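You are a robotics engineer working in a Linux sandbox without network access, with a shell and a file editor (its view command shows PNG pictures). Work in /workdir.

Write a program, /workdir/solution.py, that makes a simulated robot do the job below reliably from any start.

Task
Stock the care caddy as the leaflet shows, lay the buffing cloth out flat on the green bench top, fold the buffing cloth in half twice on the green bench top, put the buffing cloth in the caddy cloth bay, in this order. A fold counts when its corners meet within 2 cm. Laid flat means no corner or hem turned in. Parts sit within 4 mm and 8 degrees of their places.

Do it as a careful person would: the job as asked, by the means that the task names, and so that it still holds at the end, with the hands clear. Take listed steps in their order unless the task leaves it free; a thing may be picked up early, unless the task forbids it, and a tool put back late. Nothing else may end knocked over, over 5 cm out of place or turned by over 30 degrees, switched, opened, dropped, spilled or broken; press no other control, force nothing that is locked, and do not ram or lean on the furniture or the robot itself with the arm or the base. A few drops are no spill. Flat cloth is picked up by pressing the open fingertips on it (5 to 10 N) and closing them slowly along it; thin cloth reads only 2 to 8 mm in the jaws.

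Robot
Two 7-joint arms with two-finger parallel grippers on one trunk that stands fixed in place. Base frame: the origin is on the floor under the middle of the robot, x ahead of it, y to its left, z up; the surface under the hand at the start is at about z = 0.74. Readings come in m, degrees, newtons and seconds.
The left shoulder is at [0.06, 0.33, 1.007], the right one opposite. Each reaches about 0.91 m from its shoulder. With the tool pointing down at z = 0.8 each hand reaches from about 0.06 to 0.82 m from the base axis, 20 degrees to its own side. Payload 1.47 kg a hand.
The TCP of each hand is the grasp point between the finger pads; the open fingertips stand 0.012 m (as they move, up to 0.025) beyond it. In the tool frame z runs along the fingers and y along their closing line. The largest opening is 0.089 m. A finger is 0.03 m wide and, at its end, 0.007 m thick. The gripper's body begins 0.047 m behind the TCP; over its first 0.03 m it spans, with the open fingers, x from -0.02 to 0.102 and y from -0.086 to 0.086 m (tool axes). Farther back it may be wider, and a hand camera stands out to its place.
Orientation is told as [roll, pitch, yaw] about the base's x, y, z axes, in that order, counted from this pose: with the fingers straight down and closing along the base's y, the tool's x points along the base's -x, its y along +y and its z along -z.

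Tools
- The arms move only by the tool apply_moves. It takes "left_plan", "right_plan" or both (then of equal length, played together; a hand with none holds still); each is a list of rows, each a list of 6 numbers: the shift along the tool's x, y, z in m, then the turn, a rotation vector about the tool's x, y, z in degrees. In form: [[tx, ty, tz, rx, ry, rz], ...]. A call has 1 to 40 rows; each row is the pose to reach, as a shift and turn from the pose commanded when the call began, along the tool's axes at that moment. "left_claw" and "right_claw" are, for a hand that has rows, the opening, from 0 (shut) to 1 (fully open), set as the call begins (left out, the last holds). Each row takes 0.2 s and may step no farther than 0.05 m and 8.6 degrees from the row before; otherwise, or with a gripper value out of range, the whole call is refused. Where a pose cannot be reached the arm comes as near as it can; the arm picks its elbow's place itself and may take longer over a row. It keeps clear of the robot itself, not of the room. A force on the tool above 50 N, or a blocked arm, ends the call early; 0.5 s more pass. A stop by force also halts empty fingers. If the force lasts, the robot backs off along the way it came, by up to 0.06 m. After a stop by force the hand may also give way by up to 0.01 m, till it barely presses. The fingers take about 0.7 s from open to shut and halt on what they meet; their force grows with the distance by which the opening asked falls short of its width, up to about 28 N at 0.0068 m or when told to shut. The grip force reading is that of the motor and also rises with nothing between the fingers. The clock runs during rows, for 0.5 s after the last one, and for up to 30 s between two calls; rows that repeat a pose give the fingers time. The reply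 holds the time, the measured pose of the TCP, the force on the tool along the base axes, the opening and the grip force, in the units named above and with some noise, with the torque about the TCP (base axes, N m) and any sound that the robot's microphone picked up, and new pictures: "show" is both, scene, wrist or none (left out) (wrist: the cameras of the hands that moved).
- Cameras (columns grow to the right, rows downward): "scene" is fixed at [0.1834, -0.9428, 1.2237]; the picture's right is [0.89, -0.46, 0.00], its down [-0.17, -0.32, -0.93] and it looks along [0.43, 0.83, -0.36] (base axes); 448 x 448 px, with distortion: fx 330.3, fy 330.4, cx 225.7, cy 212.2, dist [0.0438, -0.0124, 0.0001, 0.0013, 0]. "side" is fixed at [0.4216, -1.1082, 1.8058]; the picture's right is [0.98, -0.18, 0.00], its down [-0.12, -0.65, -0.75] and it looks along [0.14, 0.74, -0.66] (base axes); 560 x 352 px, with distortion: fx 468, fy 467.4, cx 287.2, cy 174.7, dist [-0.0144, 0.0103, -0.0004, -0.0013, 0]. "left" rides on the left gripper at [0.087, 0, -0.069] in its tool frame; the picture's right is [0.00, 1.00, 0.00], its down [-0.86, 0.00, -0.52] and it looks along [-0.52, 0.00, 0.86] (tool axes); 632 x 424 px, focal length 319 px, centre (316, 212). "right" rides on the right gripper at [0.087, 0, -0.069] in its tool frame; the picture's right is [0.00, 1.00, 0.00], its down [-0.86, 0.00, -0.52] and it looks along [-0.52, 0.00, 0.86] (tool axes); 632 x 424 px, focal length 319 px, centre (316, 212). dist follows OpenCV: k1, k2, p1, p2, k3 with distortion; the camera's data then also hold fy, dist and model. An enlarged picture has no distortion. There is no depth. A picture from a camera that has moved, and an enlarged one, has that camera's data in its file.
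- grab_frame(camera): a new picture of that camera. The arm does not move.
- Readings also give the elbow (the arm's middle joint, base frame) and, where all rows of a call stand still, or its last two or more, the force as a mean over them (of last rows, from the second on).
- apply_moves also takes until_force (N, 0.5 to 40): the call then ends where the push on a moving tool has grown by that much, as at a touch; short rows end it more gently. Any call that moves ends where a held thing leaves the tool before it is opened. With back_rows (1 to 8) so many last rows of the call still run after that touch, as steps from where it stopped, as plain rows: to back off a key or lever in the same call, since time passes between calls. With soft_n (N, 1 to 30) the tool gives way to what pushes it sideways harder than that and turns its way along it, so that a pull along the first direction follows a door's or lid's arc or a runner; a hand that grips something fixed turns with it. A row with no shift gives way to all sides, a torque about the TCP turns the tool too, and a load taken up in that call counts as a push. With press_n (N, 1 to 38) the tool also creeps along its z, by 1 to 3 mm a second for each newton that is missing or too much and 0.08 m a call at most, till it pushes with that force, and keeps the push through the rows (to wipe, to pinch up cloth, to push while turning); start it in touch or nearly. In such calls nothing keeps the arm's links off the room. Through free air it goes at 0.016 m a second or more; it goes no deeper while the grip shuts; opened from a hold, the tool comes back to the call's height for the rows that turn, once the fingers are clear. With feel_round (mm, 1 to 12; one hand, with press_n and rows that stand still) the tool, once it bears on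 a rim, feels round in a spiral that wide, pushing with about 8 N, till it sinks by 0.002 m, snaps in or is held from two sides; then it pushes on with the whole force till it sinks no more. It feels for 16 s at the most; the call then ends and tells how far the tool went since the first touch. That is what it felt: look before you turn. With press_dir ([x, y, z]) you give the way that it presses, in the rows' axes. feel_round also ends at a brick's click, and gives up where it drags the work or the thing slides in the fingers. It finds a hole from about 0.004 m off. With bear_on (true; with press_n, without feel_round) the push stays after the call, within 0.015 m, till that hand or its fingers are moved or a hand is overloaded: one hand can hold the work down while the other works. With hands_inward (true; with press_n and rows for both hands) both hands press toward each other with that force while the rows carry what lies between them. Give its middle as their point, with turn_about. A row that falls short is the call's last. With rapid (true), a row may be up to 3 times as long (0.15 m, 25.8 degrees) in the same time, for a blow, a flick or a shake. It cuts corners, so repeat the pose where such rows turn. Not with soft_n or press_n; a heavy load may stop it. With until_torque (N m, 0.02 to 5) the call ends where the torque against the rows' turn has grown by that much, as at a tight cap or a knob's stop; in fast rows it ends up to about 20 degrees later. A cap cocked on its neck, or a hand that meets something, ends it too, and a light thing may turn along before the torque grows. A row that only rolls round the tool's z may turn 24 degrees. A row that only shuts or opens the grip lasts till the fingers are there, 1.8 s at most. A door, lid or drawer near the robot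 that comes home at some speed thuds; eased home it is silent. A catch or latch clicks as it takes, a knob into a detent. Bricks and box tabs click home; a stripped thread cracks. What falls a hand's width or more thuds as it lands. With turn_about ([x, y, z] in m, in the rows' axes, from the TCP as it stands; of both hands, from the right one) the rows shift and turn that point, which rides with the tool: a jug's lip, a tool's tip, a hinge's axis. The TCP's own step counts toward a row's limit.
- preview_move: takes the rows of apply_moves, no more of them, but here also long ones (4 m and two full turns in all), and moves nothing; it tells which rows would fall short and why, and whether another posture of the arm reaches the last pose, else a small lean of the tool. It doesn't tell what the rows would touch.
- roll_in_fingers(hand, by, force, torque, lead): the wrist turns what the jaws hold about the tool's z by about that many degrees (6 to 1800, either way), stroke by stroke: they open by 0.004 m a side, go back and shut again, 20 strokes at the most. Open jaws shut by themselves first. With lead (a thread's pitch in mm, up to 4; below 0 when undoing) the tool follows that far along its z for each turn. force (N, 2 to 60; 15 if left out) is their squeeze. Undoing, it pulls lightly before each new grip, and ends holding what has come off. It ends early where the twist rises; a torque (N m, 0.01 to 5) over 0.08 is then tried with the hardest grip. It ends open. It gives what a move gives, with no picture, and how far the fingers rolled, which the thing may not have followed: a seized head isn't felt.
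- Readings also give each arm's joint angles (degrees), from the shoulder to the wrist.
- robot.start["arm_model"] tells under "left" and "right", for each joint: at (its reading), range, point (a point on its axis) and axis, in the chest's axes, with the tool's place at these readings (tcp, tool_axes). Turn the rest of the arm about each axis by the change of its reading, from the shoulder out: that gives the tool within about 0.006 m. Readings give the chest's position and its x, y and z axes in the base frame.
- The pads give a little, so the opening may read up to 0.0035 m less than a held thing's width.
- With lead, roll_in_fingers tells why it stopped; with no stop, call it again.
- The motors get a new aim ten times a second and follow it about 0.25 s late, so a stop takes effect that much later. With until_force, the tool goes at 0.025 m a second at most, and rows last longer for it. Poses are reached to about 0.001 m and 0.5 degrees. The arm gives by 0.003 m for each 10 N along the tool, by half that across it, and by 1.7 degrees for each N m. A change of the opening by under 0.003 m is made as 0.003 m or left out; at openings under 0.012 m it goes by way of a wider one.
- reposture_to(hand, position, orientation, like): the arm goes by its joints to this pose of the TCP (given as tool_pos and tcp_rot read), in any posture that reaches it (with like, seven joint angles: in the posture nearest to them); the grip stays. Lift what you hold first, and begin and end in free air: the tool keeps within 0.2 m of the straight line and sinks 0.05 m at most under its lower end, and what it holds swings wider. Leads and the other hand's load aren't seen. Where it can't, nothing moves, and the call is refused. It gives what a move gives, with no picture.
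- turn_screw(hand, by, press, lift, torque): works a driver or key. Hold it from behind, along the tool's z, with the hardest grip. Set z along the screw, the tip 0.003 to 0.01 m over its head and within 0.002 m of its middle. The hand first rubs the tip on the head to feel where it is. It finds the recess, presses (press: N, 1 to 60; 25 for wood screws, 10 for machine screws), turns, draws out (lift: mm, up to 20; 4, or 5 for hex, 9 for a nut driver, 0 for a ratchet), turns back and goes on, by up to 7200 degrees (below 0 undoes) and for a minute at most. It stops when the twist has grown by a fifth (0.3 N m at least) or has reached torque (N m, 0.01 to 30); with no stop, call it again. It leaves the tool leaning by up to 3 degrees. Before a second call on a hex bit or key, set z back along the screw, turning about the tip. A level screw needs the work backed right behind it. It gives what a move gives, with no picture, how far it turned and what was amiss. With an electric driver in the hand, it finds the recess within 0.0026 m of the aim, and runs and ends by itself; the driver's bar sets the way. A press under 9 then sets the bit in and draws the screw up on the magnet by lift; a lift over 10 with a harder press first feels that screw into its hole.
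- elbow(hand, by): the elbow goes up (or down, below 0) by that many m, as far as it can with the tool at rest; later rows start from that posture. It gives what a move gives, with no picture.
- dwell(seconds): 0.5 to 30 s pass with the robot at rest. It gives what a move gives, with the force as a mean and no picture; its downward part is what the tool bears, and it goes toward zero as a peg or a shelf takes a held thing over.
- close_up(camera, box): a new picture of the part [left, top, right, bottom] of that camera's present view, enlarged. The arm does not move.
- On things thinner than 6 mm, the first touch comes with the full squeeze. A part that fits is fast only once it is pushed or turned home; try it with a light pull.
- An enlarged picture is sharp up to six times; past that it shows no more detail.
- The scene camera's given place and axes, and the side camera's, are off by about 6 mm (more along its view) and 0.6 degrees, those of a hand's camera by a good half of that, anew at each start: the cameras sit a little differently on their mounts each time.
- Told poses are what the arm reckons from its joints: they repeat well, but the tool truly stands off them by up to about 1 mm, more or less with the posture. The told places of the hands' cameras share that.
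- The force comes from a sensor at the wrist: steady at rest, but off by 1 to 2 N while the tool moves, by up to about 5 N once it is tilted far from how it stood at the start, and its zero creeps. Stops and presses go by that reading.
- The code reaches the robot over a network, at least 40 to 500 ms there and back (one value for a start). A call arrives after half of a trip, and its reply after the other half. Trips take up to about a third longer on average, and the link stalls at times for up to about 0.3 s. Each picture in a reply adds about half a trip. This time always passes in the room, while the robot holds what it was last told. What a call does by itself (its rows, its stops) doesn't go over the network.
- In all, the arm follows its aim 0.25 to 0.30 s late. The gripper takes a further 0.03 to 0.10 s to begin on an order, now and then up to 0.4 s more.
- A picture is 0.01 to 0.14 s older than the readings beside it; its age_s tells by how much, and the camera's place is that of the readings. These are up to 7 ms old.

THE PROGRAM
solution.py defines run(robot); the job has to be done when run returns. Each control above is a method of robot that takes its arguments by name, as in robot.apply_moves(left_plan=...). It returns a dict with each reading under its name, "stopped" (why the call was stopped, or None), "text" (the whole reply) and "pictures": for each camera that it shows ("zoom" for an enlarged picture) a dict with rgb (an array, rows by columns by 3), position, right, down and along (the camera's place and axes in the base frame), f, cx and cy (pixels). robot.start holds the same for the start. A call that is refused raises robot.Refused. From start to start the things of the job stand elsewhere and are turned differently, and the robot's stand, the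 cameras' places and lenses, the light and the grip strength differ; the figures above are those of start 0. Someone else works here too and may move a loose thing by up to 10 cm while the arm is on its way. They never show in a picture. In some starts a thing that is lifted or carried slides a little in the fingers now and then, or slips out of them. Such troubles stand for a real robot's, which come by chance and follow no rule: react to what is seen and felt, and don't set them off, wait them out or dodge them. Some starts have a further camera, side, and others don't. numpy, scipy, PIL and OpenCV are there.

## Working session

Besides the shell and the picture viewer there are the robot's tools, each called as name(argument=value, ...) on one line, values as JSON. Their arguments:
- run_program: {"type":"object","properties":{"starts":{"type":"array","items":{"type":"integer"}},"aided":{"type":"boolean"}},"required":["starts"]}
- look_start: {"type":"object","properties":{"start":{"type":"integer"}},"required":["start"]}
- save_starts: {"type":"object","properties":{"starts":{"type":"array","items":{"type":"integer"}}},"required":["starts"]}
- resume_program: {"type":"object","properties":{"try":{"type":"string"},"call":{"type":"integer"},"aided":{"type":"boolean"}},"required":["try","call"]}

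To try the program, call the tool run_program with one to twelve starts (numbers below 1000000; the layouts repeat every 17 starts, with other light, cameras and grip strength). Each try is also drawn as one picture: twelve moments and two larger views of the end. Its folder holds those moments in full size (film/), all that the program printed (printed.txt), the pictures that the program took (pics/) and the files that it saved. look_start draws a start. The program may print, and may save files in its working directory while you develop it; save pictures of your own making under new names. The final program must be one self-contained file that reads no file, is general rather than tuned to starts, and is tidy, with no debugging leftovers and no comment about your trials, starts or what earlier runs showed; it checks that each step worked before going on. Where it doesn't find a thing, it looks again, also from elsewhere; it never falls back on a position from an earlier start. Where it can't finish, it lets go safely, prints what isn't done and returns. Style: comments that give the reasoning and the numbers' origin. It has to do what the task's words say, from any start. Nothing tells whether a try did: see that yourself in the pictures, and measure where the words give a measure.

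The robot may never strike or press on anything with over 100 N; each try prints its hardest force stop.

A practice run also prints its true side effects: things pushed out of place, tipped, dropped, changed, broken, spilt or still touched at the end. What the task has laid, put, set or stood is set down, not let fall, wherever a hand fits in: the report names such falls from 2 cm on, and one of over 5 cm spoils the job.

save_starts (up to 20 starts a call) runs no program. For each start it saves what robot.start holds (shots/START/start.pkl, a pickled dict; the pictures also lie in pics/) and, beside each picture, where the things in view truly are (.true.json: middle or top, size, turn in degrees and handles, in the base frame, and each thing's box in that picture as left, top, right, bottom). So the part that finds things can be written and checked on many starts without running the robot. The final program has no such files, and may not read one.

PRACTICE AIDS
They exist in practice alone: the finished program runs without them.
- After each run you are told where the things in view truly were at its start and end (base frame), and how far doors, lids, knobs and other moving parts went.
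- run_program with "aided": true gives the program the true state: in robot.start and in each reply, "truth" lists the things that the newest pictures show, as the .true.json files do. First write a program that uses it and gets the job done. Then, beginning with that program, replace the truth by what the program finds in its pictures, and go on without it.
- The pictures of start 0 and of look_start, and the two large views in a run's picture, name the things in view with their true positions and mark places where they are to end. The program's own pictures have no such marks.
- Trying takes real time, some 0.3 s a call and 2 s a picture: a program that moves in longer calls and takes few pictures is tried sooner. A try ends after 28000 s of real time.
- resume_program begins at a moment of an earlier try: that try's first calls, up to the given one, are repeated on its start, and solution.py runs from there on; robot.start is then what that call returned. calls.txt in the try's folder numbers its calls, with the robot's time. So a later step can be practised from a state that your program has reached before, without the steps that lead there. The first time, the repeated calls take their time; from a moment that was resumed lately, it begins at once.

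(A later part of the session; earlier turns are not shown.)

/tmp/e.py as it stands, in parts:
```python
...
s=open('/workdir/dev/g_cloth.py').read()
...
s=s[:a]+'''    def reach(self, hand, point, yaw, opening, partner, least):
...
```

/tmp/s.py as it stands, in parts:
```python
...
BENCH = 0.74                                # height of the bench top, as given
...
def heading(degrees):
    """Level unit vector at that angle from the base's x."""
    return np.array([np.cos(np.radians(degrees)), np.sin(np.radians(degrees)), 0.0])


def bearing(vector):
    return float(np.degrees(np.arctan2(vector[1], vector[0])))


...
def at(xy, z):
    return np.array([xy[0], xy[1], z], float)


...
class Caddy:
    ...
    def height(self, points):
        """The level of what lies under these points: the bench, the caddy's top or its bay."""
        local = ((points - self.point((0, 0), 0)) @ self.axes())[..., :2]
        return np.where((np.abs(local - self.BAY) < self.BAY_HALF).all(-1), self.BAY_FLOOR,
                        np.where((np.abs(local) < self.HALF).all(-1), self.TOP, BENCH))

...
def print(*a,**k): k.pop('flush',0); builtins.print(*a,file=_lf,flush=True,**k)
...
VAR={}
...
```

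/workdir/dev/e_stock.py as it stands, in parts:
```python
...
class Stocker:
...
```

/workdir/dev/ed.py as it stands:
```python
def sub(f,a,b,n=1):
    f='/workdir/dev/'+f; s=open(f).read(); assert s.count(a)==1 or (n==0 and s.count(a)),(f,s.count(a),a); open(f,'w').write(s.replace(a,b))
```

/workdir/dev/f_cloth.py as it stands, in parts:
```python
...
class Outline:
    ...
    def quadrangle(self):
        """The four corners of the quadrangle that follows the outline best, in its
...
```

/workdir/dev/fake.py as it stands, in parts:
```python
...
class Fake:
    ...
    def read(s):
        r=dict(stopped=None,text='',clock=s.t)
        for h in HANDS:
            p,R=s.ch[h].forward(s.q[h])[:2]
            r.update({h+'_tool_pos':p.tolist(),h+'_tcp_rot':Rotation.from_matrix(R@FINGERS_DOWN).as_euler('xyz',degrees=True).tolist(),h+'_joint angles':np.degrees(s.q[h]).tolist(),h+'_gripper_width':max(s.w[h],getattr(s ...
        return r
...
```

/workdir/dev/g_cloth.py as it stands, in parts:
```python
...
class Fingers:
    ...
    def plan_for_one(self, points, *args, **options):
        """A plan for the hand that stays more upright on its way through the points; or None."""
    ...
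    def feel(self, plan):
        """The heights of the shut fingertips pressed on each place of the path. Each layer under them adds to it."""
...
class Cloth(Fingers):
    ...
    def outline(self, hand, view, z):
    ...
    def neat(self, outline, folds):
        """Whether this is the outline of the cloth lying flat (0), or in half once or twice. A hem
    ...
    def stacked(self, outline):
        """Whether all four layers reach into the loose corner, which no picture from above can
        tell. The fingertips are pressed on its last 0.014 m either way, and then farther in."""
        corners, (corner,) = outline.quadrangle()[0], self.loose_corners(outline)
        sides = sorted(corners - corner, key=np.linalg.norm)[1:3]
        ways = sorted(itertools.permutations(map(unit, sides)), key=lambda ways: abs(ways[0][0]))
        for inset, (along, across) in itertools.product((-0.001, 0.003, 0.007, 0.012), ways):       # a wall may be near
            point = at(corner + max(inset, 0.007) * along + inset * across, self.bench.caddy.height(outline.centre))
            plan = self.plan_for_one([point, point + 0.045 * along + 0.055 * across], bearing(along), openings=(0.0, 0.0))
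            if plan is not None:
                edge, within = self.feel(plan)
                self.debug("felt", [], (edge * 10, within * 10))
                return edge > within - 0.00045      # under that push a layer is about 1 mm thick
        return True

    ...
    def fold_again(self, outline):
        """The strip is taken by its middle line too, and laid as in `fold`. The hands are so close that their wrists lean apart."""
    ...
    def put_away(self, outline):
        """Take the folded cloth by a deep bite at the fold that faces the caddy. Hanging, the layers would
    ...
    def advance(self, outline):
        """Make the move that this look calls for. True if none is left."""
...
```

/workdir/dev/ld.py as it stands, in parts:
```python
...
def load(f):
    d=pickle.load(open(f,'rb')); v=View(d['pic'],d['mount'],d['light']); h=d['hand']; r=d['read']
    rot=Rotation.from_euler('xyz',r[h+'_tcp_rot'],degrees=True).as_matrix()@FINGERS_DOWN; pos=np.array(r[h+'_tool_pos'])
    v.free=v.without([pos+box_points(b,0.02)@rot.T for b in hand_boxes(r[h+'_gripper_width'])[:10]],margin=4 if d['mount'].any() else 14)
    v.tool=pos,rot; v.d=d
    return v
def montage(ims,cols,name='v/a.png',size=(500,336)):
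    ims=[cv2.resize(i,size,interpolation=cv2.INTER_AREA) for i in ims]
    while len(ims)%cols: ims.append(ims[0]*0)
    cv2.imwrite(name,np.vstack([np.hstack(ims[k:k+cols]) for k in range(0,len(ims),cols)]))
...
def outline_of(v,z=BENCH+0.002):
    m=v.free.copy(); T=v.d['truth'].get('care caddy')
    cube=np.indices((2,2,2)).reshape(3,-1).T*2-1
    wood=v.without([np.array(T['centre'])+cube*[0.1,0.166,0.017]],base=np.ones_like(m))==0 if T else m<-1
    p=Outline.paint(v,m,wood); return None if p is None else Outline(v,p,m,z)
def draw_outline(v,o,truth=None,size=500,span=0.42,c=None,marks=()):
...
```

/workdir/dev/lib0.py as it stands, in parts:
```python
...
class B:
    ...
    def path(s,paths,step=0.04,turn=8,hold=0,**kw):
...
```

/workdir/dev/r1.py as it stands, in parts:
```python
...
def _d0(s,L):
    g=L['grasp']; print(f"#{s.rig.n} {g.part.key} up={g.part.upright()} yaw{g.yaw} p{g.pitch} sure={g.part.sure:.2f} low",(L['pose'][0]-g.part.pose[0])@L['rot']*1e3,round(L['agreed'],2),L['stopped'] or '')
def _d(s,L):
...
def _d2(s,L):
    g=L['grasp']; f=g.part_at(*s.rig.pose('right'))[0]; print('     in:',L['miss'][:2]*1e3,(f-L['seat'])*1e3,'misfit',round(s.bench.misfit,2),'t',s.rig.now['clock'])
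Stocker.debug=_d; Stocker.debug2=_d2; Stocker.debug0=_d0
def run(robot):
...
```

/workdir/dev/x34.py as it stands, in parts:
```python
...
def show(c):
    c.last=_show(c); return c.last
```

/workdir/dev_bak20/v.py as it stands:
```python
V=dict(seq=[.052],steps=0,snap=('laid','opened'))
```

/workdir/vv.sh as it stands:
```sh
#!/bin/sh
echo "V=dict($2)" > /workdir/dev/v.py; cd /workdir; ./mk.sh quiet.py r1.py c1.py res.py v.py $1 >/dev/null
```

```bash
cd /workdir && cat > /tmp/t5.py <<'E'
exec(open('/workdir/dev/ld.py').read())
import re,os,ast
ims=[]
for f in sorted(glob.glob('runs/13[0-9]_*/log.txt')):
    L=open(f).read().split('\n'); D=os.path.dirname(f)
    for i,l in enumerate(L):
        if ' felt ' in l and 'LOOK' in L[i-1]:
            n=int(L[i-1].split()[0][1:]); bay='bay=1' in L[i-1]
            try: v=load(f'{D}/p{n:03d}r.pkl')
            except Exception as e: 
                try: v=load(f'{D}/p{n:03d}l.pkl')
                except Exception: continue
            z=BENCH+0.008+0.006*bay; o=outline_of(v,z); t=np.array(v.d['truth']['buffing cloth']['own_corners']); t=t[np.argsort(t[:,2])]
            q=o.quadrangle()[0]; c=q[np.argmin(np.linalg.norm((q-t.mean(0))[:,:2],axis=1))]
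            sides=sorted(q-c,key=np.linalg.norm)[1:3]; ways=sorted(map(unit,sides),key=lambda w:abs(w[0]))
            print(D[5:],'bay' if bay else '   ',l.split('felt')[1],L[i-1].split()[-1],((t-c)@np.array(ways).T*1e3).round().astype(int).tolist())
            ims.append(draw_outline(v,o,t,size=330,span=0.12,c=c,marks=[c]))
montage(ims,6,size=(330,330))
E
python3 /tmp/t5.py
```

```text
139_start142      [31, 38] 47 [[19, 43], [6, 7], [1, 0], [7, 2]]
139_start142      [36, 31] 18 [[17, 5], [0, -1], [6, 0], [6, 5]]
139_start142 bay  [39, 33] 12 [[0, 12], [1, 0], [5, 2], [3, 9]]
139_start143      [35, 28] 12 [[6, 7], [2, 5], [6, -2], [-1, 8]]
139_start144      [31, 27] 17 [[12, 7], [3, -2], [-2, -1], [-1, 0]]
139_start144 bay  [13, 25] 13 [[3, 12], [4, -1], [-1, 0], [-1, 4]]
139_start144      [30, 27] 13 [[4, 8], [0, 2], [2, 0], [-3, 7]]
139_start144 bay  [7, 26] 21 [[-4, 18], [7, 1], [1, 5], [5, 8]]
139_start149      [13, 36] 55 [[40, 9], [47, -10], [1, 14], [0, 13]]
139_start151      [35, 32] 17 [[5, 3], [-4, 16], [1, 0], [3, 7]]
139_start151 bay  [3, 29] 19 [[16, 4], [-1, 12], [12, 0], [10, 11]]
```

View /workdir/v/a.png

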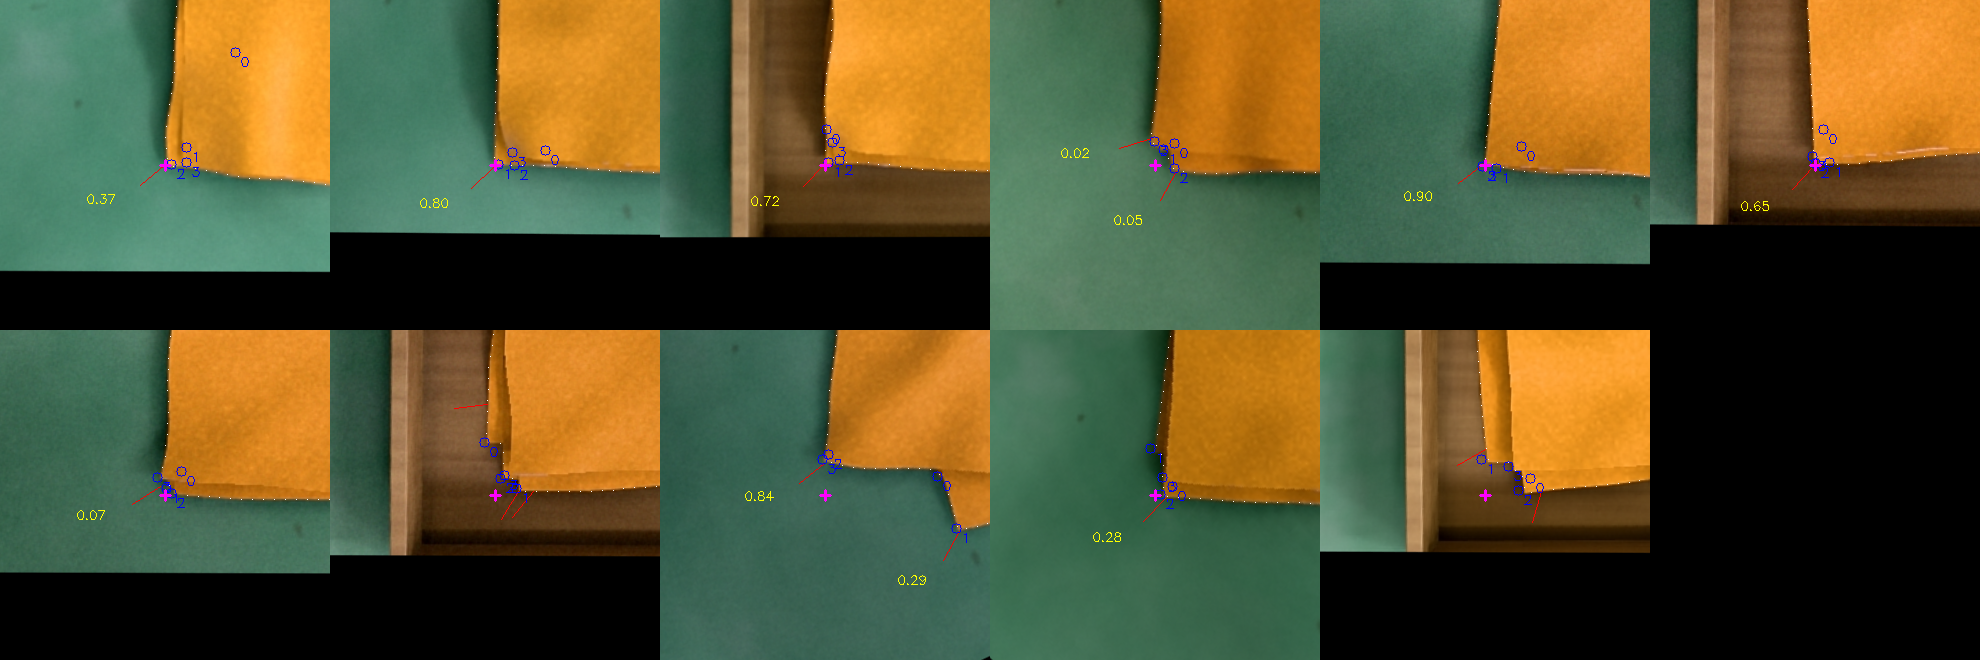

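```bash
cd /workdir/dev && cat > /tmp/e2.py <<'E'
exec(open('/workdir/dev/ed.py').read())
sub('g_cloth.py','''        for inset, (along, across) in itertools.product((-0.001, 0.003, 0.007, 0.012), ways):       # a wall may be near
            point = at(corner + max(inset, 0.007) * along + inset * across, self.bench.caddy.height(outline.centre))
            plan = self.plan_for_one([point, point + 0.045 * along + 0.055 * across], bearing(along), openings=(0.0, 0.0))
            if plan is not None:
                edge, within = self.feel(plan)
                self.debug("felt", [], (edge * 10, within * 10))
''','''        # Upright, the tips reach 0.015 m across from their point; leaning, they touch only there. A wall may be near.
        stands = ((0.007, -0.001, 0), (0.007, 0.003, 0), (0.007, 0.013, 10), (0.007, 0.007, 0), (0.012, 0.013, 10), (0.012, 0.012, 0))
        for (ahead, aside, lean), (along, across) in itertools.product(stands, ways):
            point = at(corner + ahead * along + aside * across, self.bench.caddy.height(outline.centre))
            plan = self.plan_for_one([point, point + 0.045 * along + 0.055 * across], bearing(along), openings=(0.0, 0.0), least=lean)
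            if plan is not None and (lean or all(path[1][1][2, 2] < -0.995 for path in plan[0].values())):
                edge, within = self.feel(plan)
                self.debug("felt", [], (edge * 10, within * 10), (ahead, aside, lean / 1e3), point, along)
''')
sub('r1.py','sure={g.part.sure:.2f} ','')
sub('r1.py','s.dy*','s.debug_dy*')
sub('r1.py',"'misfit',round(s.bench.misfit,2)","'confirmed',s.bench.confirmed")
sub('r1.py','Stocker.debug=_d;','Bench.debug_seat=lambda s,*a:print("     seat",*a); Stocker.debug=_d;')
E
python3 /tmp/e2.py; cat x34.py; cat res.py; cat t_plan.py | head -60; grep -n "Outline.orange\|\.info\|\.angle" *.py | grep -v "^f_cloth" | cut -c1-120 | head
```

```text
SNAP=V.get('snap',()); WRIST=V.get('wrist',()); VAR.update(V)
def tc(c):
    t=np.array(c.rig.truth['buffing cloth']['own_corners']); return np.round((t-t[0]*[1,1,0]-[0,0,.74])*1e3).astype(int).tolist()
_carry=Fingers.carry
def _stepc(c,P,step=0.02):
    if not V.get('steps'): return _carry(c,P,step)
    for i in range(len(next(iter(P.values())))):
        _carry(c,{h:[p[i]] for h,p in P.items()},step)
        if 1: _snap(c,f'c{i}'); print('  ',i,tc(c),[(np.round(c.fingertip(h)*1e3).tolist(),c.rig.opening(h)) for h in P])
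Fingers.carry=_stepc
def go(c,b,g):
    print(V); c.folds=2; c.spines=[heading(-90),heading(0)]; c.spot=at((0.42,0.2),BENCH); b.check_caddy=lambda:None
    for k in V['seq']:
        o=show(c); print('   ',k,tc(c))
        if _apart(c.rig.truth['buffing cloth']['own_corners'],2)>60: return
        if k=='s':
            corner,=c.loose_corners(o); way=unit(at(corner-o.centre,0))
            print(c.stroke({'right':(at(o.centre+0.012*way,b.caddy.height(o.centre)),bearing(way))},V.get('sp',5)))
        else:
            VAR['taken3']=k; print(c.put_away(o))
    show(c); print(tc(c))
_go=go
def go(c,b,g):
    _go(c,b,g)
_go2=go
def go(c,b,g):
    _go2(c,b,g)
_show=show
def show(c):
    c.last=_show(c); return c.last

RES=[(430.2, 'go', [0.532, -0.102, 0.0], 0.278, 0.5650000000000001, [0.7450000000000003, -0.059999999999999616, -0.0075], [0.0011120515734027731, 0.0006910989664741953, -0.003981740923875266, -0.004520917277213641, -0.00011232357111068011, -0.00046518923622835775], True, [0.397, 0.26, 0.743]), (453.2, 'go', [0.532, -0.102, 0.0], 0.278, 0.5650000000000001, [0.7450000000000003, -0.059999999999999616, -0.0075], [0.0011120515734027731, 0.0006910989664741953, -0.003981740923875266, -0.004520917277213641, -0.00011232357111068011, -0.00046518923622835775], True, [0.458, 0.258, 0.743])]
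def run(robot):
    b=Bench.__new__(Bench); g=b.rig=Rig(robot); b.steps=leaflet_steps(); b.parts=sum(b.steps,[])
    t=g.call('dwell',seconds=0.5)['clock']; _,fn,cad,b.front,g.wall_y,lf,mt,g.hasside,sp=min(RES,key=lambda r:abs(r[0]+1-t))
    b.caddy=Caddy(cad); b.leaflet=np.array(lf); g.obstacles=Leaflet.blocks(b.leaflet); g.mount['right']=np.array(mt)
    for p in b.parts: p.pose=p.seat(b.caddy); p.seated=True
    c=Cloth(b); c.spot=at(sp,BENCH); print(fn,time.strftime('%X'))
    try: globals()[fn](c,b,g)
    except Exception: print(traceback.format_exc()[-900:])
    print('rt',round(time.time()-g.t0),g.now['clock']-t,time.strftime('%X'))
def show(c):
    o=c.look(); c.debug('sides',[],o); return o
import os
exec(open('/workdir/dev/fake.py').read())
VAR=eval(os.environ.get("VAR","{'left':2}")); Cloth.variant=lambda s,k,d:VAR.get(k,d)
def dbg(s,tag,hands,*a):
    if tag in('chose','fold','away','wipe','again','trail','join','shift'): print(' ',tag,*[(np.array(x)*1e3).round().astype(int).tolist() for x in (a if tag=='wipe' else a[-1:])],end='')
    if tag=='felt': print(' FELT',end='')
    if tag=='stretched': print(' span%.2f'%(s.rig.pose('left')[0][1]-s.rig.pose('right')[0][1]),end='')
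    if tag in('shut','scoop','laid','trailed'): print('  ',*[f"{h[0]}:yaw{bearing(-s.rig.pose(h)[1][:,0])%360:.0f} ln{np.degrees(np.arccos(-s.rig.pose(h)[1][2,2])):.0f} sw{np.degrees(Chain.swivel(s.rig.chain[h].forward(s.rig.joints()[h])[2])):.0f}" for h in hands],end='')
Cloth.debug=dbg
def mk(poly,only=None):
    c=np.mean(poly,0); R=attitude(180); v=View(dict(rgb=np.full((600,600,3),100,np.uint8),f=500,cx=300,cy=300,position=at(c,1.24),right=[0,-1,0],down=[-1,0,0],along=[0,0,-1]))
    px=np.zeros((600,600),np.uint8); cv2.fillPoly(px,[v.project(np.array([at(p,BENCH) for p in poly])).round().astype(np.int32)],1)
    o=Outline(v,px,v.free,BENCH+0.002); T=o.tips()
    if only is not None:
        T=[t for t in T if min(np.linalg.norm(t.point-poly[i]) for i in only)<0.02]
        for t in T: t.merit=0.9
    o.tips=lambda:T; return o
Bench.recheck_caddy=lambda s,v:True; hand_view0=hand_view
def hand_view(rig,hand,reply=None): return hand_view0(rig,hand,reply) if reply else hand_view0(rig,hand,rig.robot.start)
W=os.environ.get('W','dlwf')
for n in map(int,sys.argv[1:]):
    r,b,g=setup(n); c=Cloth(b); print('\nstart',n,round(c.front,3),round(c.right,3),b.leaflet,end='')
    def look():
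        h=c.hover(c.spot); P=g.pose(h); print(' view',h[0],(P[0]+P[1]@CAMERA_AT-c.spot)[:2].round(2),end='')
    def step(name,f,w=0.003):
        t=time.time(); t1=r.t; k=r.rep; print('\n ',name,end=''); r.least=w
        try: look(); x=f()
        except Failed as e: import traceback; print(' FAILED',e,[f.name for f in traceback.extract_tb(e.__traceback__)][2:],end=''); c.holding=[]
        else: print(' ->',x,end='')
        print(f' cpu{time.time()-t:.1f} sim{r.t-t1:.0f} rep{r.rep-k}',end='')
    h=at(r.T['buffing cloth']['centre'],BENCH); m=c.middle; S=SIDE/2
    H=[h+(0.03,0.12,0),h+(-0.06,0.02,0),h+(-0.02,-0.1,0),h+(0.06,-0.02,0)]
    if 'd' in W:
        for k,sd in ((0,1),(1,-1),(2,1),(3,-1),('bay',1)):
            bay=b.caddy.point(Caddy.BAY,BENCH)
            step('draw',lambda:c.draw_out(mk(H,[k]) if k!='bay' else mk([bay+0.07*np.array(v) for v in ((1,1,0),(1,-1,0),(-1,-1,0),(-1,1,0))],[2])))
            if not c.holding: continue
            hd=at(c.fingertip('left'),BENCH); u=c.way; t=hd-0.35*u; v=np.cross(UP,u)*sd; B=hd-0.2*u+0.07*v; t=t+(k==2)*0.07*u+0.02*v
            D=[hd,B,t,t+0.15*u-0.05*v]
            step('tail',lambda:c.take_second(mk(D,[2])))
            if c.holding==['right']:
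                p=at(c.fingertip('right'),BENCH); A=p+((-0.2,0.17,0),(-0.25,0.09,0))[k==2]
                step('apex',lambda:c.take_second(mk([p+(0.02,-0.03,0),p+(0.02,0.35,0),A],[2])))
            print(' holding',c.holding,end=''); c.set_down()
    C=[m+(-S,S,0),m+(-S,-S,0),m+(S,-S,0),m+(S,S,0)]
    for nm,only in (('near',(0,1)),('far',(2,3)))*('l' in W): step(nm,lambda:c.lay_out(mk(C,only)))
    def rect(t,w,a,b): u=np.cross(w,UP); return [t+i*a/2*w+j*b/2*u for i,j in ((1,1),(1,-1),(-1,-1),(-1,1))]
    def wp(fl):
        o=mk(C); o.flaps=lambda:fl; c.wiped=[]; return c.wipe(o)
    def sh(o): c.shifts=0; return c.shift(o,0.022)
    if 's' in W:
        for d,a in (((-0.07,0,0),0),((0.08,0.04,0),10),((0,-0.04,0),-20),((0.05,0.1,0),30)): step('shift',lambda:sh(mk(rect(m+d,heading(a),SIDE,SIDE))))
    if 'w' in W:
        step('wipefar',lambda:wp([(m+(S-0.08,s*(S-0.04),0),0) for s in (1,-1)]))
        step('wipenear',lambda:wp([(m+(-S+0.06,s*(S-0.04),0),180) for s in (1,-1)]))
        for i in range(4): step('wipec%d'%i,lambda:wp([(m+0.72*(C[i]-m),bearing(C[i]-m))]))
    if 'f' in W:
      for a in eval(os.environ.get('A','[0]')):
        w=heading(a); c.folds=0; step('fold1',lambda:c.fold(mk(rect(m+(float(os.environ.get('DX',0)),0,0),w,SIDE,SIDE))))
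        if c.folds==1:
t_o.py:6:    o=Outline(v,Outline.paint(v,m),BENCH+0.002); print(n,o.area,o.whole,[(round(t.angle),*np.round(np.array(t.i
```

```bash
cd /workdir && cat > dev/x37.py <<'E'
SNAP=V.get('snap',()); WRIST=V.get('wrist',()); VAR.update(V)
def go(c,b,g):
    print(V); c.folds=1; c.spines=[heading(0)]; b.check_caddy=lambda:None
    o=show(c); c.advance(o)
    for v in V['seq']:
        VAR.update(v); o=show(c)
        if not c.neat(o,1): return
        c.fold_again(o)
    o=show(c)
    if c.folds==2 and c.neat(o,2):
        print(c.stacked(o)); c.put_away(o); o=show(c); print(c.stacked(o)); show(c)
E
./vv.sh "x37.py" "seq=[dict(thick=.003),dict(thick=1)]"
```

```text
(no output)
```

resume_program(try="103_start75", call=243, aided=true)

```text
start 75: the program ran to its end; ended at 654 s after 122 calls; force stops 0; side effects: none; picture: runs/140_start75/film.png
truly, at the start (base frame, m): guitar polish bottle middle [0.365, -0.163, 0.796], turned -120.0 degrees; lemon oil bottle middle [0.333, -0.273, 0.789], turned 77.0 degrees; fret paste tin middle [0.32, 0.146, 0.753], turned -50.0 degrees; string cleaner stick middle [0.285, -0.28, 0.78], turned -107.0 degrees; fret eraser middle [0.343, -0.029, 0.754], turned 161.0 degrees; dusting brush middle [0.342, 0.026, 0.79], turned -79.0 degrees; buffing cloth middle [0.458, 0.246, 0.763], its own corners [[0.409, 0.25, 0.741], [0.428, 0.142, 0.741], [0.392, 0.236, 0.796], [0.547, 0.356, 0.741]], 23% lying open; green bench top top [0.678, 0.135, 0.74], turned 90.0 degrees; caddy cloth bay top [0.532, -0.036, 0.746], turned 90.0 degrees; care caddy middle [0.532, -0.102, 0.757], turned -90.0 degrees; care kit leaflet middle [0.841, -0.05, 0.873], turned -89.0 degrees
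truly, at the end (base frame, m): guitar polish bottle middle [0.598, -0.23, 0.804], turned -121.0 degrees; lemon oil bottle middle [0.598, -0.162, 0.797], turned 136.0 degrees; fret paste tin middle [0.531, -0.231, 0.775], turned 43.0 degrees; string cleaner stick middle [0.536, -0.161, 0.788], turned 173.0 degrees; fret eraser middle [0.467, -0.229, 0.774], turned 90.0 degrees; dusting brush middle [0.473, -0.16, 0.798], turned -80.0 degrees; buffing cloth middle [0.544, -0.031, 0.752], its own corners [[0.466, 0.028, 0.754], [0.469, 0.028, 0.75], [0.474, 0.04, 0.752], [0.489, 0.05, 0.748]], 27% lying open; green bench top top [0.678, 0.135, 0.74], turned 90.0 degrees; caddy cloth bay top [0.532, -0.036, 0.746], turned 90.0 degrees; care caddy middle [0.532, -0.102, 0.757], turned -90.0 degrees
```

```bash
cd /workdir; cut -c1-260 runs/140_start75/log.txt; cat dev/a_motion.py
```

```text
go 15:59:32
{'seq': [{'thick': 0.003}, {'thick': 1}]}
#4 t=433 LOOK folds=1 open=0.51 whole=True bay=0 neat=1 sides [149, 299, 149, 295] stray 6 mid [400, 259] truth [[329, 113, 746], [332, 108, 741], [329, 403, 741], [329, 406, 749]] 0.5 0.755 apart 9
#4 t=433 shift [58, 2, 0] [-91]
#14 t=454 LOOK folds=1 open=0.51 whole=True bay=0 neat=1 sides [298, 148, 296, 149] stray 4 mid [460, 263] truth [[312, 332, 746], [308, 330, 741], [600, 336, 741], [604, 336, 749]] 0.5 0.752 apart 9
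#14 t=454 again [-2, 20]
#21 t=468 before
#26 t=476 ridge r[463, 216, 743] yaw92 ln21 sw-2 F[0.0, 0.2, 12.8] w37.2
#29 t=486 shut r[462, 211, 746] yaw92 ln21 sw-2 F[1.2, 0.5, 5.9] w4.2
#39 t=501 LOOK folds=1 open=0.51 whole=True bay=0 neat=1 sides [300, 149, 289, 149] stray 6 mid [460, 261] truth [[313, 331, 746], [309, 329, 741], [604, 328, 741], [607, 328, 749]] 0.5 0.752 apart 9
#39 t=501 again [-1, 20]
#43 t=513 before
#48 t=519 ridge r[461, 211, 746] yaw91 ln20 sw-2 F[-1.0, -1.6, 14.3] w36.5
#51 t=524 shut r[460, 206, 746] yaw90 ln20 sw-2 F[0.4, -1.2, 7.1] w3.4
#51 t=524 pleat
#52 t=526 tent r[456, 202, 795] yaw91 ln20 sw-1 F[-0.1, -0.3, -0.2] w3.4
#53 t=529 flanks l[462, 270, 739] yaw271 ln30 sw-31 F[0.1, 0.0, 0.9] w88.9
#56 t=532 herded l[464, 274, 747] yaw271 ln30 sw-30 F[-0.1, -0.1, 5.6] w49.8
#60 t=546 shut l[460, 270, 761] yaw271 ln30 sw-28 F[-0.2, 0.0, 0.8] w4.2
#60 t=546 both
#62 t=553 laid l[442, 220, 772] yaw270 ln20 sw-38 F[0.0, -0.1, -0.6] w3.4 r[442, 154, 771] yaw90 ln20 sw0 F[0.5, 0.0, 0.1] w3.4
#72 t=569 LOOK folds=2 open=0.25 whole=True bay=0 neat=1 sides [155, 137, 141, 154] stray 7 mid [425, 205] truth [[357, 278, 748], [355, 274, 743], [362, 282, 744], [369, 273, 741]] 0.25 0.767 apart 15
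#81 t=587 felt [24, 28] [7, -1, 0] [355, 275, 740] [-28, -1000, 0]
True
#81 t=587 away [420, 130, 740] [0, -88]
#94 t=604 scoop r[421, 183, 743] yaw182 ln2 sw-4 F[0.5, -3.0, 9.9] w7.2
#95 t=610 laid r[536, -64, 760] yaw180 ln1 sw-1 F[0.5, -0.6, -0.3] w6.5
#97 t=614 opened r[538, -86, 785] yaw180 ln28 sw4 F[0.4, -0.3, -0.5] w59.7
#101 t=618 LOOK folds=2 open=0.25 whole=True bay=1 neat=1 sides [152, 156, 136, 145] stray 12 mid [545, -29] truth [[467, 29, 755], [469, 29, 750], [474, 40, 752], [489, 50, 748]] 0.26 0.774 apart 31
#115 t=643 felt [13, 25] [7, 13, 10] [477, 37, 746] [998, -64, 0]
False
#122 t=654 LOOK folds=2 open=0.25 whole=True bay=1 neat=1 sides [152, 157, 136, 145] stray 13 mid [545, -29] truth [[466, 28, 754], [469, 28, 750], [474, 40, 752], [489, 50, 748]] 0.27 0.774 apart 32
rt 452 222.30000000000007 16:07:02
import contextlib
import itertools

import cv2
import numpy as np
from scipy import ndimage, optimize
from scipy.spatial.distance import cdist
from scipy.spatial.transform import Rotation

HANDS = ("left", "right")
OTHER = {"left": "right", "right": "left"}
UP = np.array([0.0, 0.0, 1.0])
BENCH = 0.74                                # height of the bench top, as given

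# ---------------------------------------------------------------------------
# The hand, from the robot's description
# ---------------------------------------------------------------------------
FINGERS_DOWN = np.diag([-1.0, 1.0, -1.0])   # tool axes at roll = pitch = yaw = 0
FULL_OPENING = 0.089
CAMERA_AT = np.array([0.087, 0.0, -0.069])  # in the tool's frame


class Failed(Exception):
    """A step could not be done; the text says which."""


def tip_length(opening):
    """How far the fingertips stand beyond the TCP. They swing on links, from
    0.012 m when open to 0.025 m (the values between: touched on the bench)."""
    return float(np.interp(opening, [0.0, 0.022, 0.044, 0.067, 0.089],
                           [0.0242, 0.025, 0.0237, 0.0195, 0.012]))


def hand_boxes(opening):
    """The hand as boxes (two corners each, tool frame), measured in pictures
    of one hand taken by the other. The first ten are the fingers and their links."""
    tip, pad = tip_length(opening), opening / 2
    finger = [(0.0, 0.008, 0.008), (0.008, 0.040, 0.014), (0.040, 0.052, 0.024),
              (0.052, 0.064, 0.033), (0.064, 0.095, 0.044)]     # from and to (behind the tip), thickness
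    boxes = [[(-0.016, side * pad, tip - end), (0.016, side * (pad + thick), tip - start)]
             for side in (1, -1) for start, end, thick in finger]
    boxes += [[(-0.024, -0.053, -0.100), (0.030, 0.053, -0.047)],     # body
              [(-0.038, -0.053, -0.190), (0.038, 0.053, -0.100)],
              [(-0.058, -0.016, -0.122), (-0.030, 0.016, -0.080)],    # box on its back
              [(0.030, -0.006, -0.130), (0.075, 0.006, -0.090)],      # the camera and its stalk
              [(0.073, -0.016, -0.100), (0.112, 0.016, -0.063)]]
    return np.array(boxes)


def box_points(box, spacing):
    """Points on a box's faces, corners included, at most `spacing` apart."""
    counts = np.ceil(np.abs(box[1] - box[0]) / spacing).astype(int) + 1
    index = np.indices(counts).reshape(3, -1).T
    index = index[((index == 0) | (index == counts - 1)).any(1)]
    return box[0] + index / (counts - 1) * (box[1] - box[0])


def hand_points(opening, spacing=0.011):
    return np.vstack([box_points(box, spacing) for box in hand_boxes(opening)])


class Block:
    """An obstacle: a box whose upright edges are rounded by `radius`, so also a cylinder."""

    def __init__(self, centre, axes, half, radius=0.0):
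        self.centre, self.axes, self.half, self.radius = centre, axes, np.array(half), radius

    def points(self):
        return self.centre + box_points(np.array([-self.half, self.half]), 0.05) @ self.axes.T

    def distance(self, points):
        beyond = np.maximum(np.abs((points - self.centre) @ self.axes) - self.half, 0)
        sideways = np.maximum(np.hypot(beyond[..., 0], beyond[..., 1]) - self.radius, 0)
        return np.hypot(sideways, beyond[..., 2])


def turn(axis, angle):
    """Rotation matrix about a unit axis, angle in radians (Rodrigues)."""
    x, y, z = axis
    cross = np.array([[0, -z, y], [z, 0, -x], [-y, x, 0]])
    return np.eye(3) + np.sin(angle) * cross + (1 - np.cos(angle)) * cross @ cross


def rotvec(matrix):
    return Rotation.from_matrix(matrix).as_rotvec()


def heading(degrees):
    """Level unit vector at that angle from the base's x."""
    return np.array([np.cos(np.radians(degrees)), np.sin(np.radians(degrees)), 0.0])


def bearing(vector):
    return float(np.degrees(np.arctan2(vector[1], vector[0])))


def wrap(degrees, period=360.0):
    return (degrees + period / 2) % period - period / 2


def unit(vector):
    return np.asarray(vector, float) / max(np.linalg.norm(vector), 1e-9)


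def at(xy, z):
    return np.array([xy[0], xy[1], z], float)


def attitude(yaw, lean=0.0, toward=0.0):
    """Tool axes: fingers down, turned by yaw, then leant so that the tips
    swing by `lean` degrees toward the heading `toward`."""
    return (turn(np.cross(heading(toward), UP), np.radians(lean))
            @ turn(UP, np.radians(yaw)) @ FINGERS_DOWN)


# ---------------------------------------------------------------------------
# Kinematics. The robot does not keep its arms off the room, so every path is
# first played through on this model.
# ---------------------------------------------------------------------------
class Chain:
    """One arm, built from robot.start["arm_model"]."""

    HAND = hand_points(0.06, spacing=0.035)

    def __init__(self, model, chest):
        self.zero = np.radians(model["at"])
        self.limits = np.radians(model["range"])
        self.points = np.array(model["point"]) + chest
        self.axes = np.array([unit(a) for a in model["axis"]])
        self.tcp = np.array(model["tcp"]) + chest
        self.tool = np.array(model["tool_axes"]).T
        self.shoulder = self.points[0]

    def forward(self, q):
        """TCP, tool axes, and each joint's point and axis at the angles q."""
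        rot, shift = np.eye(3), np.zeros(3)
        points, axes = np.empty((7, 3)), np.empty((7, 3))
        for i in range(7):
            points[i] = rot @ self.points[i] + shift
            axes[i] = rot @ self.axes[i]
            rot = rot @ turn(self.axes[i], q[i] - self.zero[i])
            shift = points[i] - rot @ self.points[i]
        return rot @ self.tcp + shift, rot @ self.tool, points, axes

    @staticmethod
    def swivel(points):
        """Angle of the elbow about the line shoulder-wrist; 0 is on top, and
        it grows toward the robot's left."""
        line = unit(points[4] - points[0])
        left = unit(np.cross(UP, line))
        elbow = points[3] - points[0]
        return np.arctan2(elbow @ left, elbow @ np.cross(line, left))

    def solve(self, q, pos, rot, swivel=None, rounds=8):
        """Joint angles for a pose by least-norm steps from q, which is how
        the robot itself picks its elbow. None if the pose is not reached."""
        q = np.array(q, float)
        for _ in range(rounds):
            p, r, points, axes = self.forward(q)
            error = np.r_[pos - p, rotvec(rot @ r.T)]
            jac = np.vstack([np.cross(axes, p - points).T, axes.T])
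            if swivel is not None:
                now = self.swivel(points)
                slope = [(self.swivel(self.forward(q + 1e-4 * e)[2]) - now) / 1e-4
                         for e in np.eye(7)]
                jac = np.vstack([jac, 0.2 * np.array(slope)])
                error = np.r_[error, 0.2 * (swivel - now)]
            if np.abs(error).max() < 3e-4:
                return q
            step = jac.T @ np.linalg.solve(jac @ jac.T + 1e-5 * np.eye(len(error)), error)
            q += step * min(1.0, 0.4 / np.abs(step).max())
        return None

    def posture(self, pos, rot, swivel, like=None):
        """Joint angles with the elbow above, swung by `swivel` (radians). The shoulder's three
        joints can put it there in two ways; the one is taken that is nearer to the angles `like`."""
        azimuth = np.radians(bearing(pos - self.shoulder))
        sense = self.axes[0][2]        # the left arm counts its odd joints the other way
        side = np.sign(swivel)
        seed = np.array([sense * (azimuth + 1.3 * side), 0.5 * abs(side),
                         -sense * 1.3 * side, 1.9, 0.0, 1.2, 0.0])
        r = self.forward(seed)[1]
        seed[6] = sense * np.arctan2(rot[:, 0] @ r[:, 1], rot[:, 0] @ r[:, 0])
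        q = self.solve(seed, pos, rot, swivel, rounds=40)
        if q is None:
            return None
        twins = np.array([q, np.r_[q[0] + np.pi, -q[1], q[2] + np.pi, q[3:]]])
        twins[:, 0::2] = wrap(twins[:, 0::2], 2 * np.pi)
        if like is None or np.argmin(np.abs(twins - like)[:, :3].sum(1)) == 0:
            return twins[0]
        return self.solve(twins[1], pos, rot, swivel)

    def spheres(self, q):
        """Centres and radii of spheres round the links and on the hand. The
        housings at the elbow stand 0.115 m out to one side, those at the wrist 0.08 m."""
        p, r, points, axes = self.forward(q)
        elbow, wrist = points[3], points[4]
        housing = elbow + 0.07 * axes[3]
        arm = [elbow, housing, points[2], 0.6 * housing + 0.4 * wrist, 0.3 * elbow + 0.7 * wrist,
               wrist + 0.035 * axes[5], wrist - 0.035 * axes[5], points[6]]
        return (np.vstack([arm, p - 0.21 * r[:, 2], p + self.HAND @ r.T]),
                np.r_[np.full(9, 0.048), np.zeros(len(self.HAND))])


def between(start, goal, share, spin):
    """The pose part of the way from start to goal. `spin` adds whole turns
    about the fingers' axis, to go round the way that joint 7 has room for."""
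    (p0, r0), (p1, r1) = start, goal
    axis = np.cross(r0[:, 2], r1[:, 2])
    swing = np.arctan2(np.linalg.norm(axis), r0[:, 2] @ r1[:, 2])
    axis = unit(axis)
    rest = (turn(axis, swing) @ r0).T @ r1
    twist = np.arctan2(rest[1, 0], rest[0, 0]) + 2 * np.pi * spin
    return (p0 + share * (p1 - p0), turn(axis, share * swing) @ r0 @ turn(UP, share * twist),
            np.degrees(np.hypot(swing, twist)))


class Rig:
    """The robot, moved by poses in the base frame."""

    # Swivels of the elbows to choose from, the usual one first. The left elbow leans inward, away
    # from the wall, and so far that the upper arm does not pass the upright, where it could flip.
    SWIVELS = {"left": np.radians([-30, -45, -37, -60, -15, -75, 20, 40]), "right": np.radians([0, -25, -50, 20])}
    # Room kept to the joints' ends (degrees): near them the robot swings its elbow.
    MARGIN = np.radians([[12, 12, 12, 22, 12, 12, 35], [12, 12, 12, 10, 12, 12, 35]])

    def __init__(self, robot):
        self.robot = robot
        self.now = robot.start
        chest = np.array(robot.start["chest position"])
        self.chain = {h: Chain(robot.start["arm_model"][h], chest) for h in HANDS}
        self.mount = {h: np.zeros(6) for h in HANDS}   # the cameras' errors, once measured
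        self.light = {}                                # the green top's colour in each
        self.wall_y = None
        self.obstacles = []      # Blocks that the whole arm keeps off

    def call(self, name, **args):
        reply = getattr(self.robot, name)(**args)
        if "left_tool_pos" in reply:
            self.now = reply
        return reply

    def pose(self, hand):
        rot = Rotation.from_euler("xyz", self.now[hand + "_tcp_rot"], degrees=True)
        return np.array(self.now[hand + "_tool_pos"]), rot.as_matrix() @ FINGERS_DOWN

    def joints(self):
        return {h: np.radians(self.now[h + "_joint angles"]) for h in HANDS}

    def opening(self, hand):
        return self.now[hand + "_gripper_width"]

    # -- planning -------------------------------------------------------------
    def off_the_room(self, centres, radii):
        """The least distance of these spheres from the wall and the obstacles."""
        wall = np.inf if self.wall_y is None else (self.wall_y - centres[:, 1] - radii).min()
        return min([wall] + [(block.distance(centres) - radii).min() for block in self.obstacles])

    def room(self, joints, hands):
        """The least distance of these arms from the wall, the obstacles and the other arm. The
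        robot itself halts where a link comes within 0.03 m of the other arm, so that much is taken off."""
        spheres = {h: self.chain[h].spheres(joints[h]) for h in HANDS}
        (left, left_radii), (right, right_radii) = spheres.values()
        link = (left_radii[:, None] + right_radii) > 0
        least = (cdist(left, right) - left_radii[:, None] - right_radii - np.where(link, 0.035, 0.012)).min()
        return min([least] + [self.off_the_room(*spheres[h]) for h in hands])

    def slack(self, joints, hands):
        """The least room that any joint has beyond its margin (radians). An upper arm that
        comes upright with the elbow bent sideways can flip over, so that counts as an end too."""
        least = np.inf
        for q, limits in ((joints[h], self.chain[h].limits) for h in hands):
            upright = max(abs(q[1]) - np.radians(15), 0.6 - abs(np.sin(q[2])))
            least = min(least, upright, (np.array([q - limits[:, 0], limits[:, 1] - q]) - self.MARGIN).min())
        return least

    def follow(self, joints, rows, lenient=False):
        """Joint angles after the hands' rows, or None if an arm falls short or comes
        too near a joint's end or an obstacle (unless it is leaving). What was planned
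        is done leniently, as an elbow is never quite where the plan had it."""
        slack = min(self.slack(joints, rows) - 0.03, 0) - 0.12 * lenient
        room = min(self.room(joints, rows) - 0.004, 0.008) - 0.004 * lenient
        joints = dict(joints)
        for poses in zip(*rows.values()):
            for hand, pose in zip(rows, poses):
                joints[hand] = self.chain[hand].solve(joints[hand], *pose)
                if joints[hand] is None:
                    return None
            if self.slack(joints, rows) < slack or self.room(joints, rows) < room:
                return None
        return joints

    def way(self, paths, joints=None, lenient=False):
        """The whole turns about the fingers (see `between`) with which the hands get along
        their paths, and the joint angles then; None for both if they can't."""
        joints = joints or self.joints()
        starts = {h: self.chain[h].forward(joints[h])[:2] for h in paths}
        for turns in itertools.product((0, 1, -1), repeat=len(paths)):
            spins = dict(zip(paths, turns))
            end = self.follow(joints, self.rows(starts, paths, 0.05, 12.0, spins), lenient)
            if end is not None:
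                return spins, end
        return None, None

    def harmless(self, paths):
        """Whether the arms touch nothing on these paths, though they may fall short or swing their elbows."""
        for hand, poses in self.rows({h: self.pose(h) for h in paths}, paths, 0.01, 4.0).items():
            chain, q = self.chain[hand], self.joints()[hand]
            least = min(self.off_the_room(*chain.spheres(q)) - 0.002, 0.02)
            for pose in poses:
                nearer = chain.solve(q, *pose)
                q = q if nearer is None else nearer
                if self.off_the_room(*chain.spheres(q)) < least:
                    return False
        return True

    def postures(self, poses, choices=None, room=0.012):
        """One after another, the joint angles that put these hands at their poses with that much room."""
        found = {h: {} for h in poses}
        orders = itertools.product(*(range(len(self.SWIVELS[h][:choices])) for h in poses))
        for order in sorted(orders, key=sum):
            joints = self.joints()
            for hand, i in zip(poses, order):
                if i not in found[hand]:
                    usual = found[hand].get(0)
                    q = self.chain[hand].posture(*poses[hand], self.SWIVELS[hand][i], usual)
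                    # The elbow has to get there from its usual place without the upper arm passing the upright.
                    found[hand][i] = None if i and q is not None and q[1] * usual[1] < 0 and abs(usual[1]) > 0.26 else q
                joints[hand] = found[hand][i]
                if found[hand].get(0) is None:      # out of reach, whatever the elbow does
                    return
            if all(q is not None for q in joints.values()):
                if self.slack(joints, poses) >= 0 and self.room(joints, poses) >= room:
                    yield joints

    def rehearsals(self, paths, choices=None, room=0.012):
        """One after another, the joint angles at the paths' first poses from which the hands get through the rest."""
        starts = {h: path[0] for h, path in paths.items()}
        rows = self.rows(starts, {h: path[1:] for h, path in paths.items()}, 0.06, 15.0)
        return (joints for joints in self.postures(starts, choices, room) if self.follow(joints, rows) is not None)

    def rehearse(self, paths, choices=None):
        return next(self.rehearsals(paths, choices), None)

    def fits(self, hand, poses):
        """Whether the hand, in its usual posture, can go through these poses."""
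        return self.rehearse({hand: poses}, choices=1) is not None

    @staticmethod
    def rows(starts, paths, step, degrees, spins=None):
        """The hands' paths, cut alike into rows of at most step and degrees."""
        here = dict(starts)
        rows = {h: [] for h in paths}
        for i in range(len(next(iter(paths.values())))):
            spin = {h: spins[h] if spins and i == 0 else 0 for h in paths}
            count = max(max(np.linalg.norm(paths[h][i][0] - here[h][0]) / step,
                            between(here[h], paths[h][i], 0, spin[h])[2] / degrees) for h in paths)
            count = max(1, int(np.ceil(count)))
            for h in paths:
                rows[h] += [between(here[h], paths[h][i], k / count, spin[h])[:2]
                            for k in range(1, count + 1)]
                here[h] = paths[h][i]
        return rows

    # -- moving ---------------------------------------------------------------
    def play(self, paths, step=0.04, degrees=8.0, hold=0, grip=None, anyway=False, **options):
        """Move the hands together through their lists of (position, axes).
        `anyway` is for short moves, such as letting go, that need not go well as long as they are harmless."""
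        spins = self.way(paths)[0] or self.way(paths, lenient=True)[0]
        if spins is None and not (anyway and self.harmless(paths)):
            raise Failed(f"there is no clear way for the {' and '.join(paths)} arm")
        starts = {h: self.pose(h) for h in paths}
        rows = {h: r + r[-1:] * hold for h, r in self.rows(starts, paths, step, degrees, spins).items()}
        for first in range(0, len(next(iter(rows.values()))), 40):
            for h in paths:
                pos, rot = starts[h]
                part = rows[h][first:first + 40]
                options[h + "_plan"] = [np.r_[(p - pos) @ rot, np.degrees(rotvec(rot.T @ r))].tolist()
                                        for p, r in part]
                if grip is not None:
                    options[h + "_claw"] = float(np.clip(grip / FULL_OPENING, 0, 1))
                starts[h] = part[-1]
            reply = self.call("apply_moves", **options)
            if reply["stopped"]:
                break
        return reply

    def go(self, hand, pos, rot=None, **options):
        rot = self.pose(hand)[1] if rot is None else rot
        return self.play({hand: [(np.asarray(pos, float), rot)]}, **options)

    def grip(self, hands, opening, rows=1, **options):
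        """Set the opening (m) with the arms at rest."""
        for h in [hands] if isinstance(hands, str) else hands:
            options[h + "_plan"] = [[0.0] * 6] * rows
            options[h + "_claw"] = float(np.clip(opening / FULL_OPENING, 0, 1))
        return self.call("apply_moves", **options)

    def swing_elbow(self, hand, goal=None, tolerance=8.0):
        """Bring the elbow to where it is at the joint angles `goal`, or to its usual place. The robot goes there
        by its joints; the tool then dips by 15 mm in a step of 25 degrees, or by 2.5 mm in one of 10. From a posture of
        another kind it swings wide, which is only done high above the things: False if it is not done for that reason."""
        chain, (pos, rot), joints = self.chain[hand], self.pose(hand), self.joints()
        now = chain.swivel(chain.forward(joints[hand])[2])
        swivel = self.SWIVELS[hand][0] if goal is None else chain.swivel(chain.forward(goal)[2])
        last = chain.posture(pos, rot, swivel, goal)
        if last is None or np.abs(last - joints[hand]).max() < np.radians(tolerance):
            return True
        if self.slack({**joints, hand: last}, [hand]) < -0.2 or self.room({**joints, hand: last}, [hand]) < 0:
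            return True
        steps, step = [joints[hand]], np.radians(10 if pos[2] < BENCH + 0.07 else 25)
        for value in np.linspace(now, swivel, int(np.ceil(abs(swivel - now) / step)) + 1)[1:-1]:
            q = chain.solve(steps[-1], pos, rot, value, rounds=30)
            if q is not None and self.slack({hand: q}, [hand]) > -0.15:
                steps.append(q)
        steps.append(last)
        for passed in (np.linspace(a, b, 9) for a, b in zip(steps, steps[1:])):
            swept = np.array([chain.spheres(q)[0][-len(chain.HAND):] for q in passed])
            room = min(self.room({**joints, hand: q}, [hand]) for q in passed)
            if np.abs(swept - swept[0]).max() > 0.03 and (swept[..., 2].min() < BENCH + 0.14 or room < -0.03):
                return False
        try:
            for q in steps[1:]:
                self.call("reposture_to", hand=hand, position=pos.tolist(),
                          orientation=list(self.now[hand + "_tcp_rot"]), like=np.degrees(q).tolist())
        except self.robot.Refused:
            pass        # nothing has moved then, and the next move is checked from where the elbow is
        return True

    def prepare(self, paths):
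        """Swing the elbows, if need be, so that the hands get along these paths. False if they can't."""
        if self.way(paths)[0] is not None:
            return True
        room = min(self.room(self.joints(), paths) - 0.004, 0.012)
        for joints in itertools.islice(self.rehearsals({h: [self.pose(h)] + p for h, p in paths.items()}, room=room), 3):
            for hand in paths:
                self.swing_elbow(hand, joints[hand], 2.0)
            if self.way(paths)[0] is not None:
                return True
        return self.way(paths, lenient=True)[0] is not None

    def insist(self, *choices, **options):
        """A short move that has to be made: the first of these paths that is clear, or else is harmless."""
        tests = (lambda paths: self.way(paths, lenient=True)[0], self.prepare, self.harmless)
        return self.play(next((paths for test in tests for paths in choices if test(paths)), choices[0]), anyway=True, **options)
```

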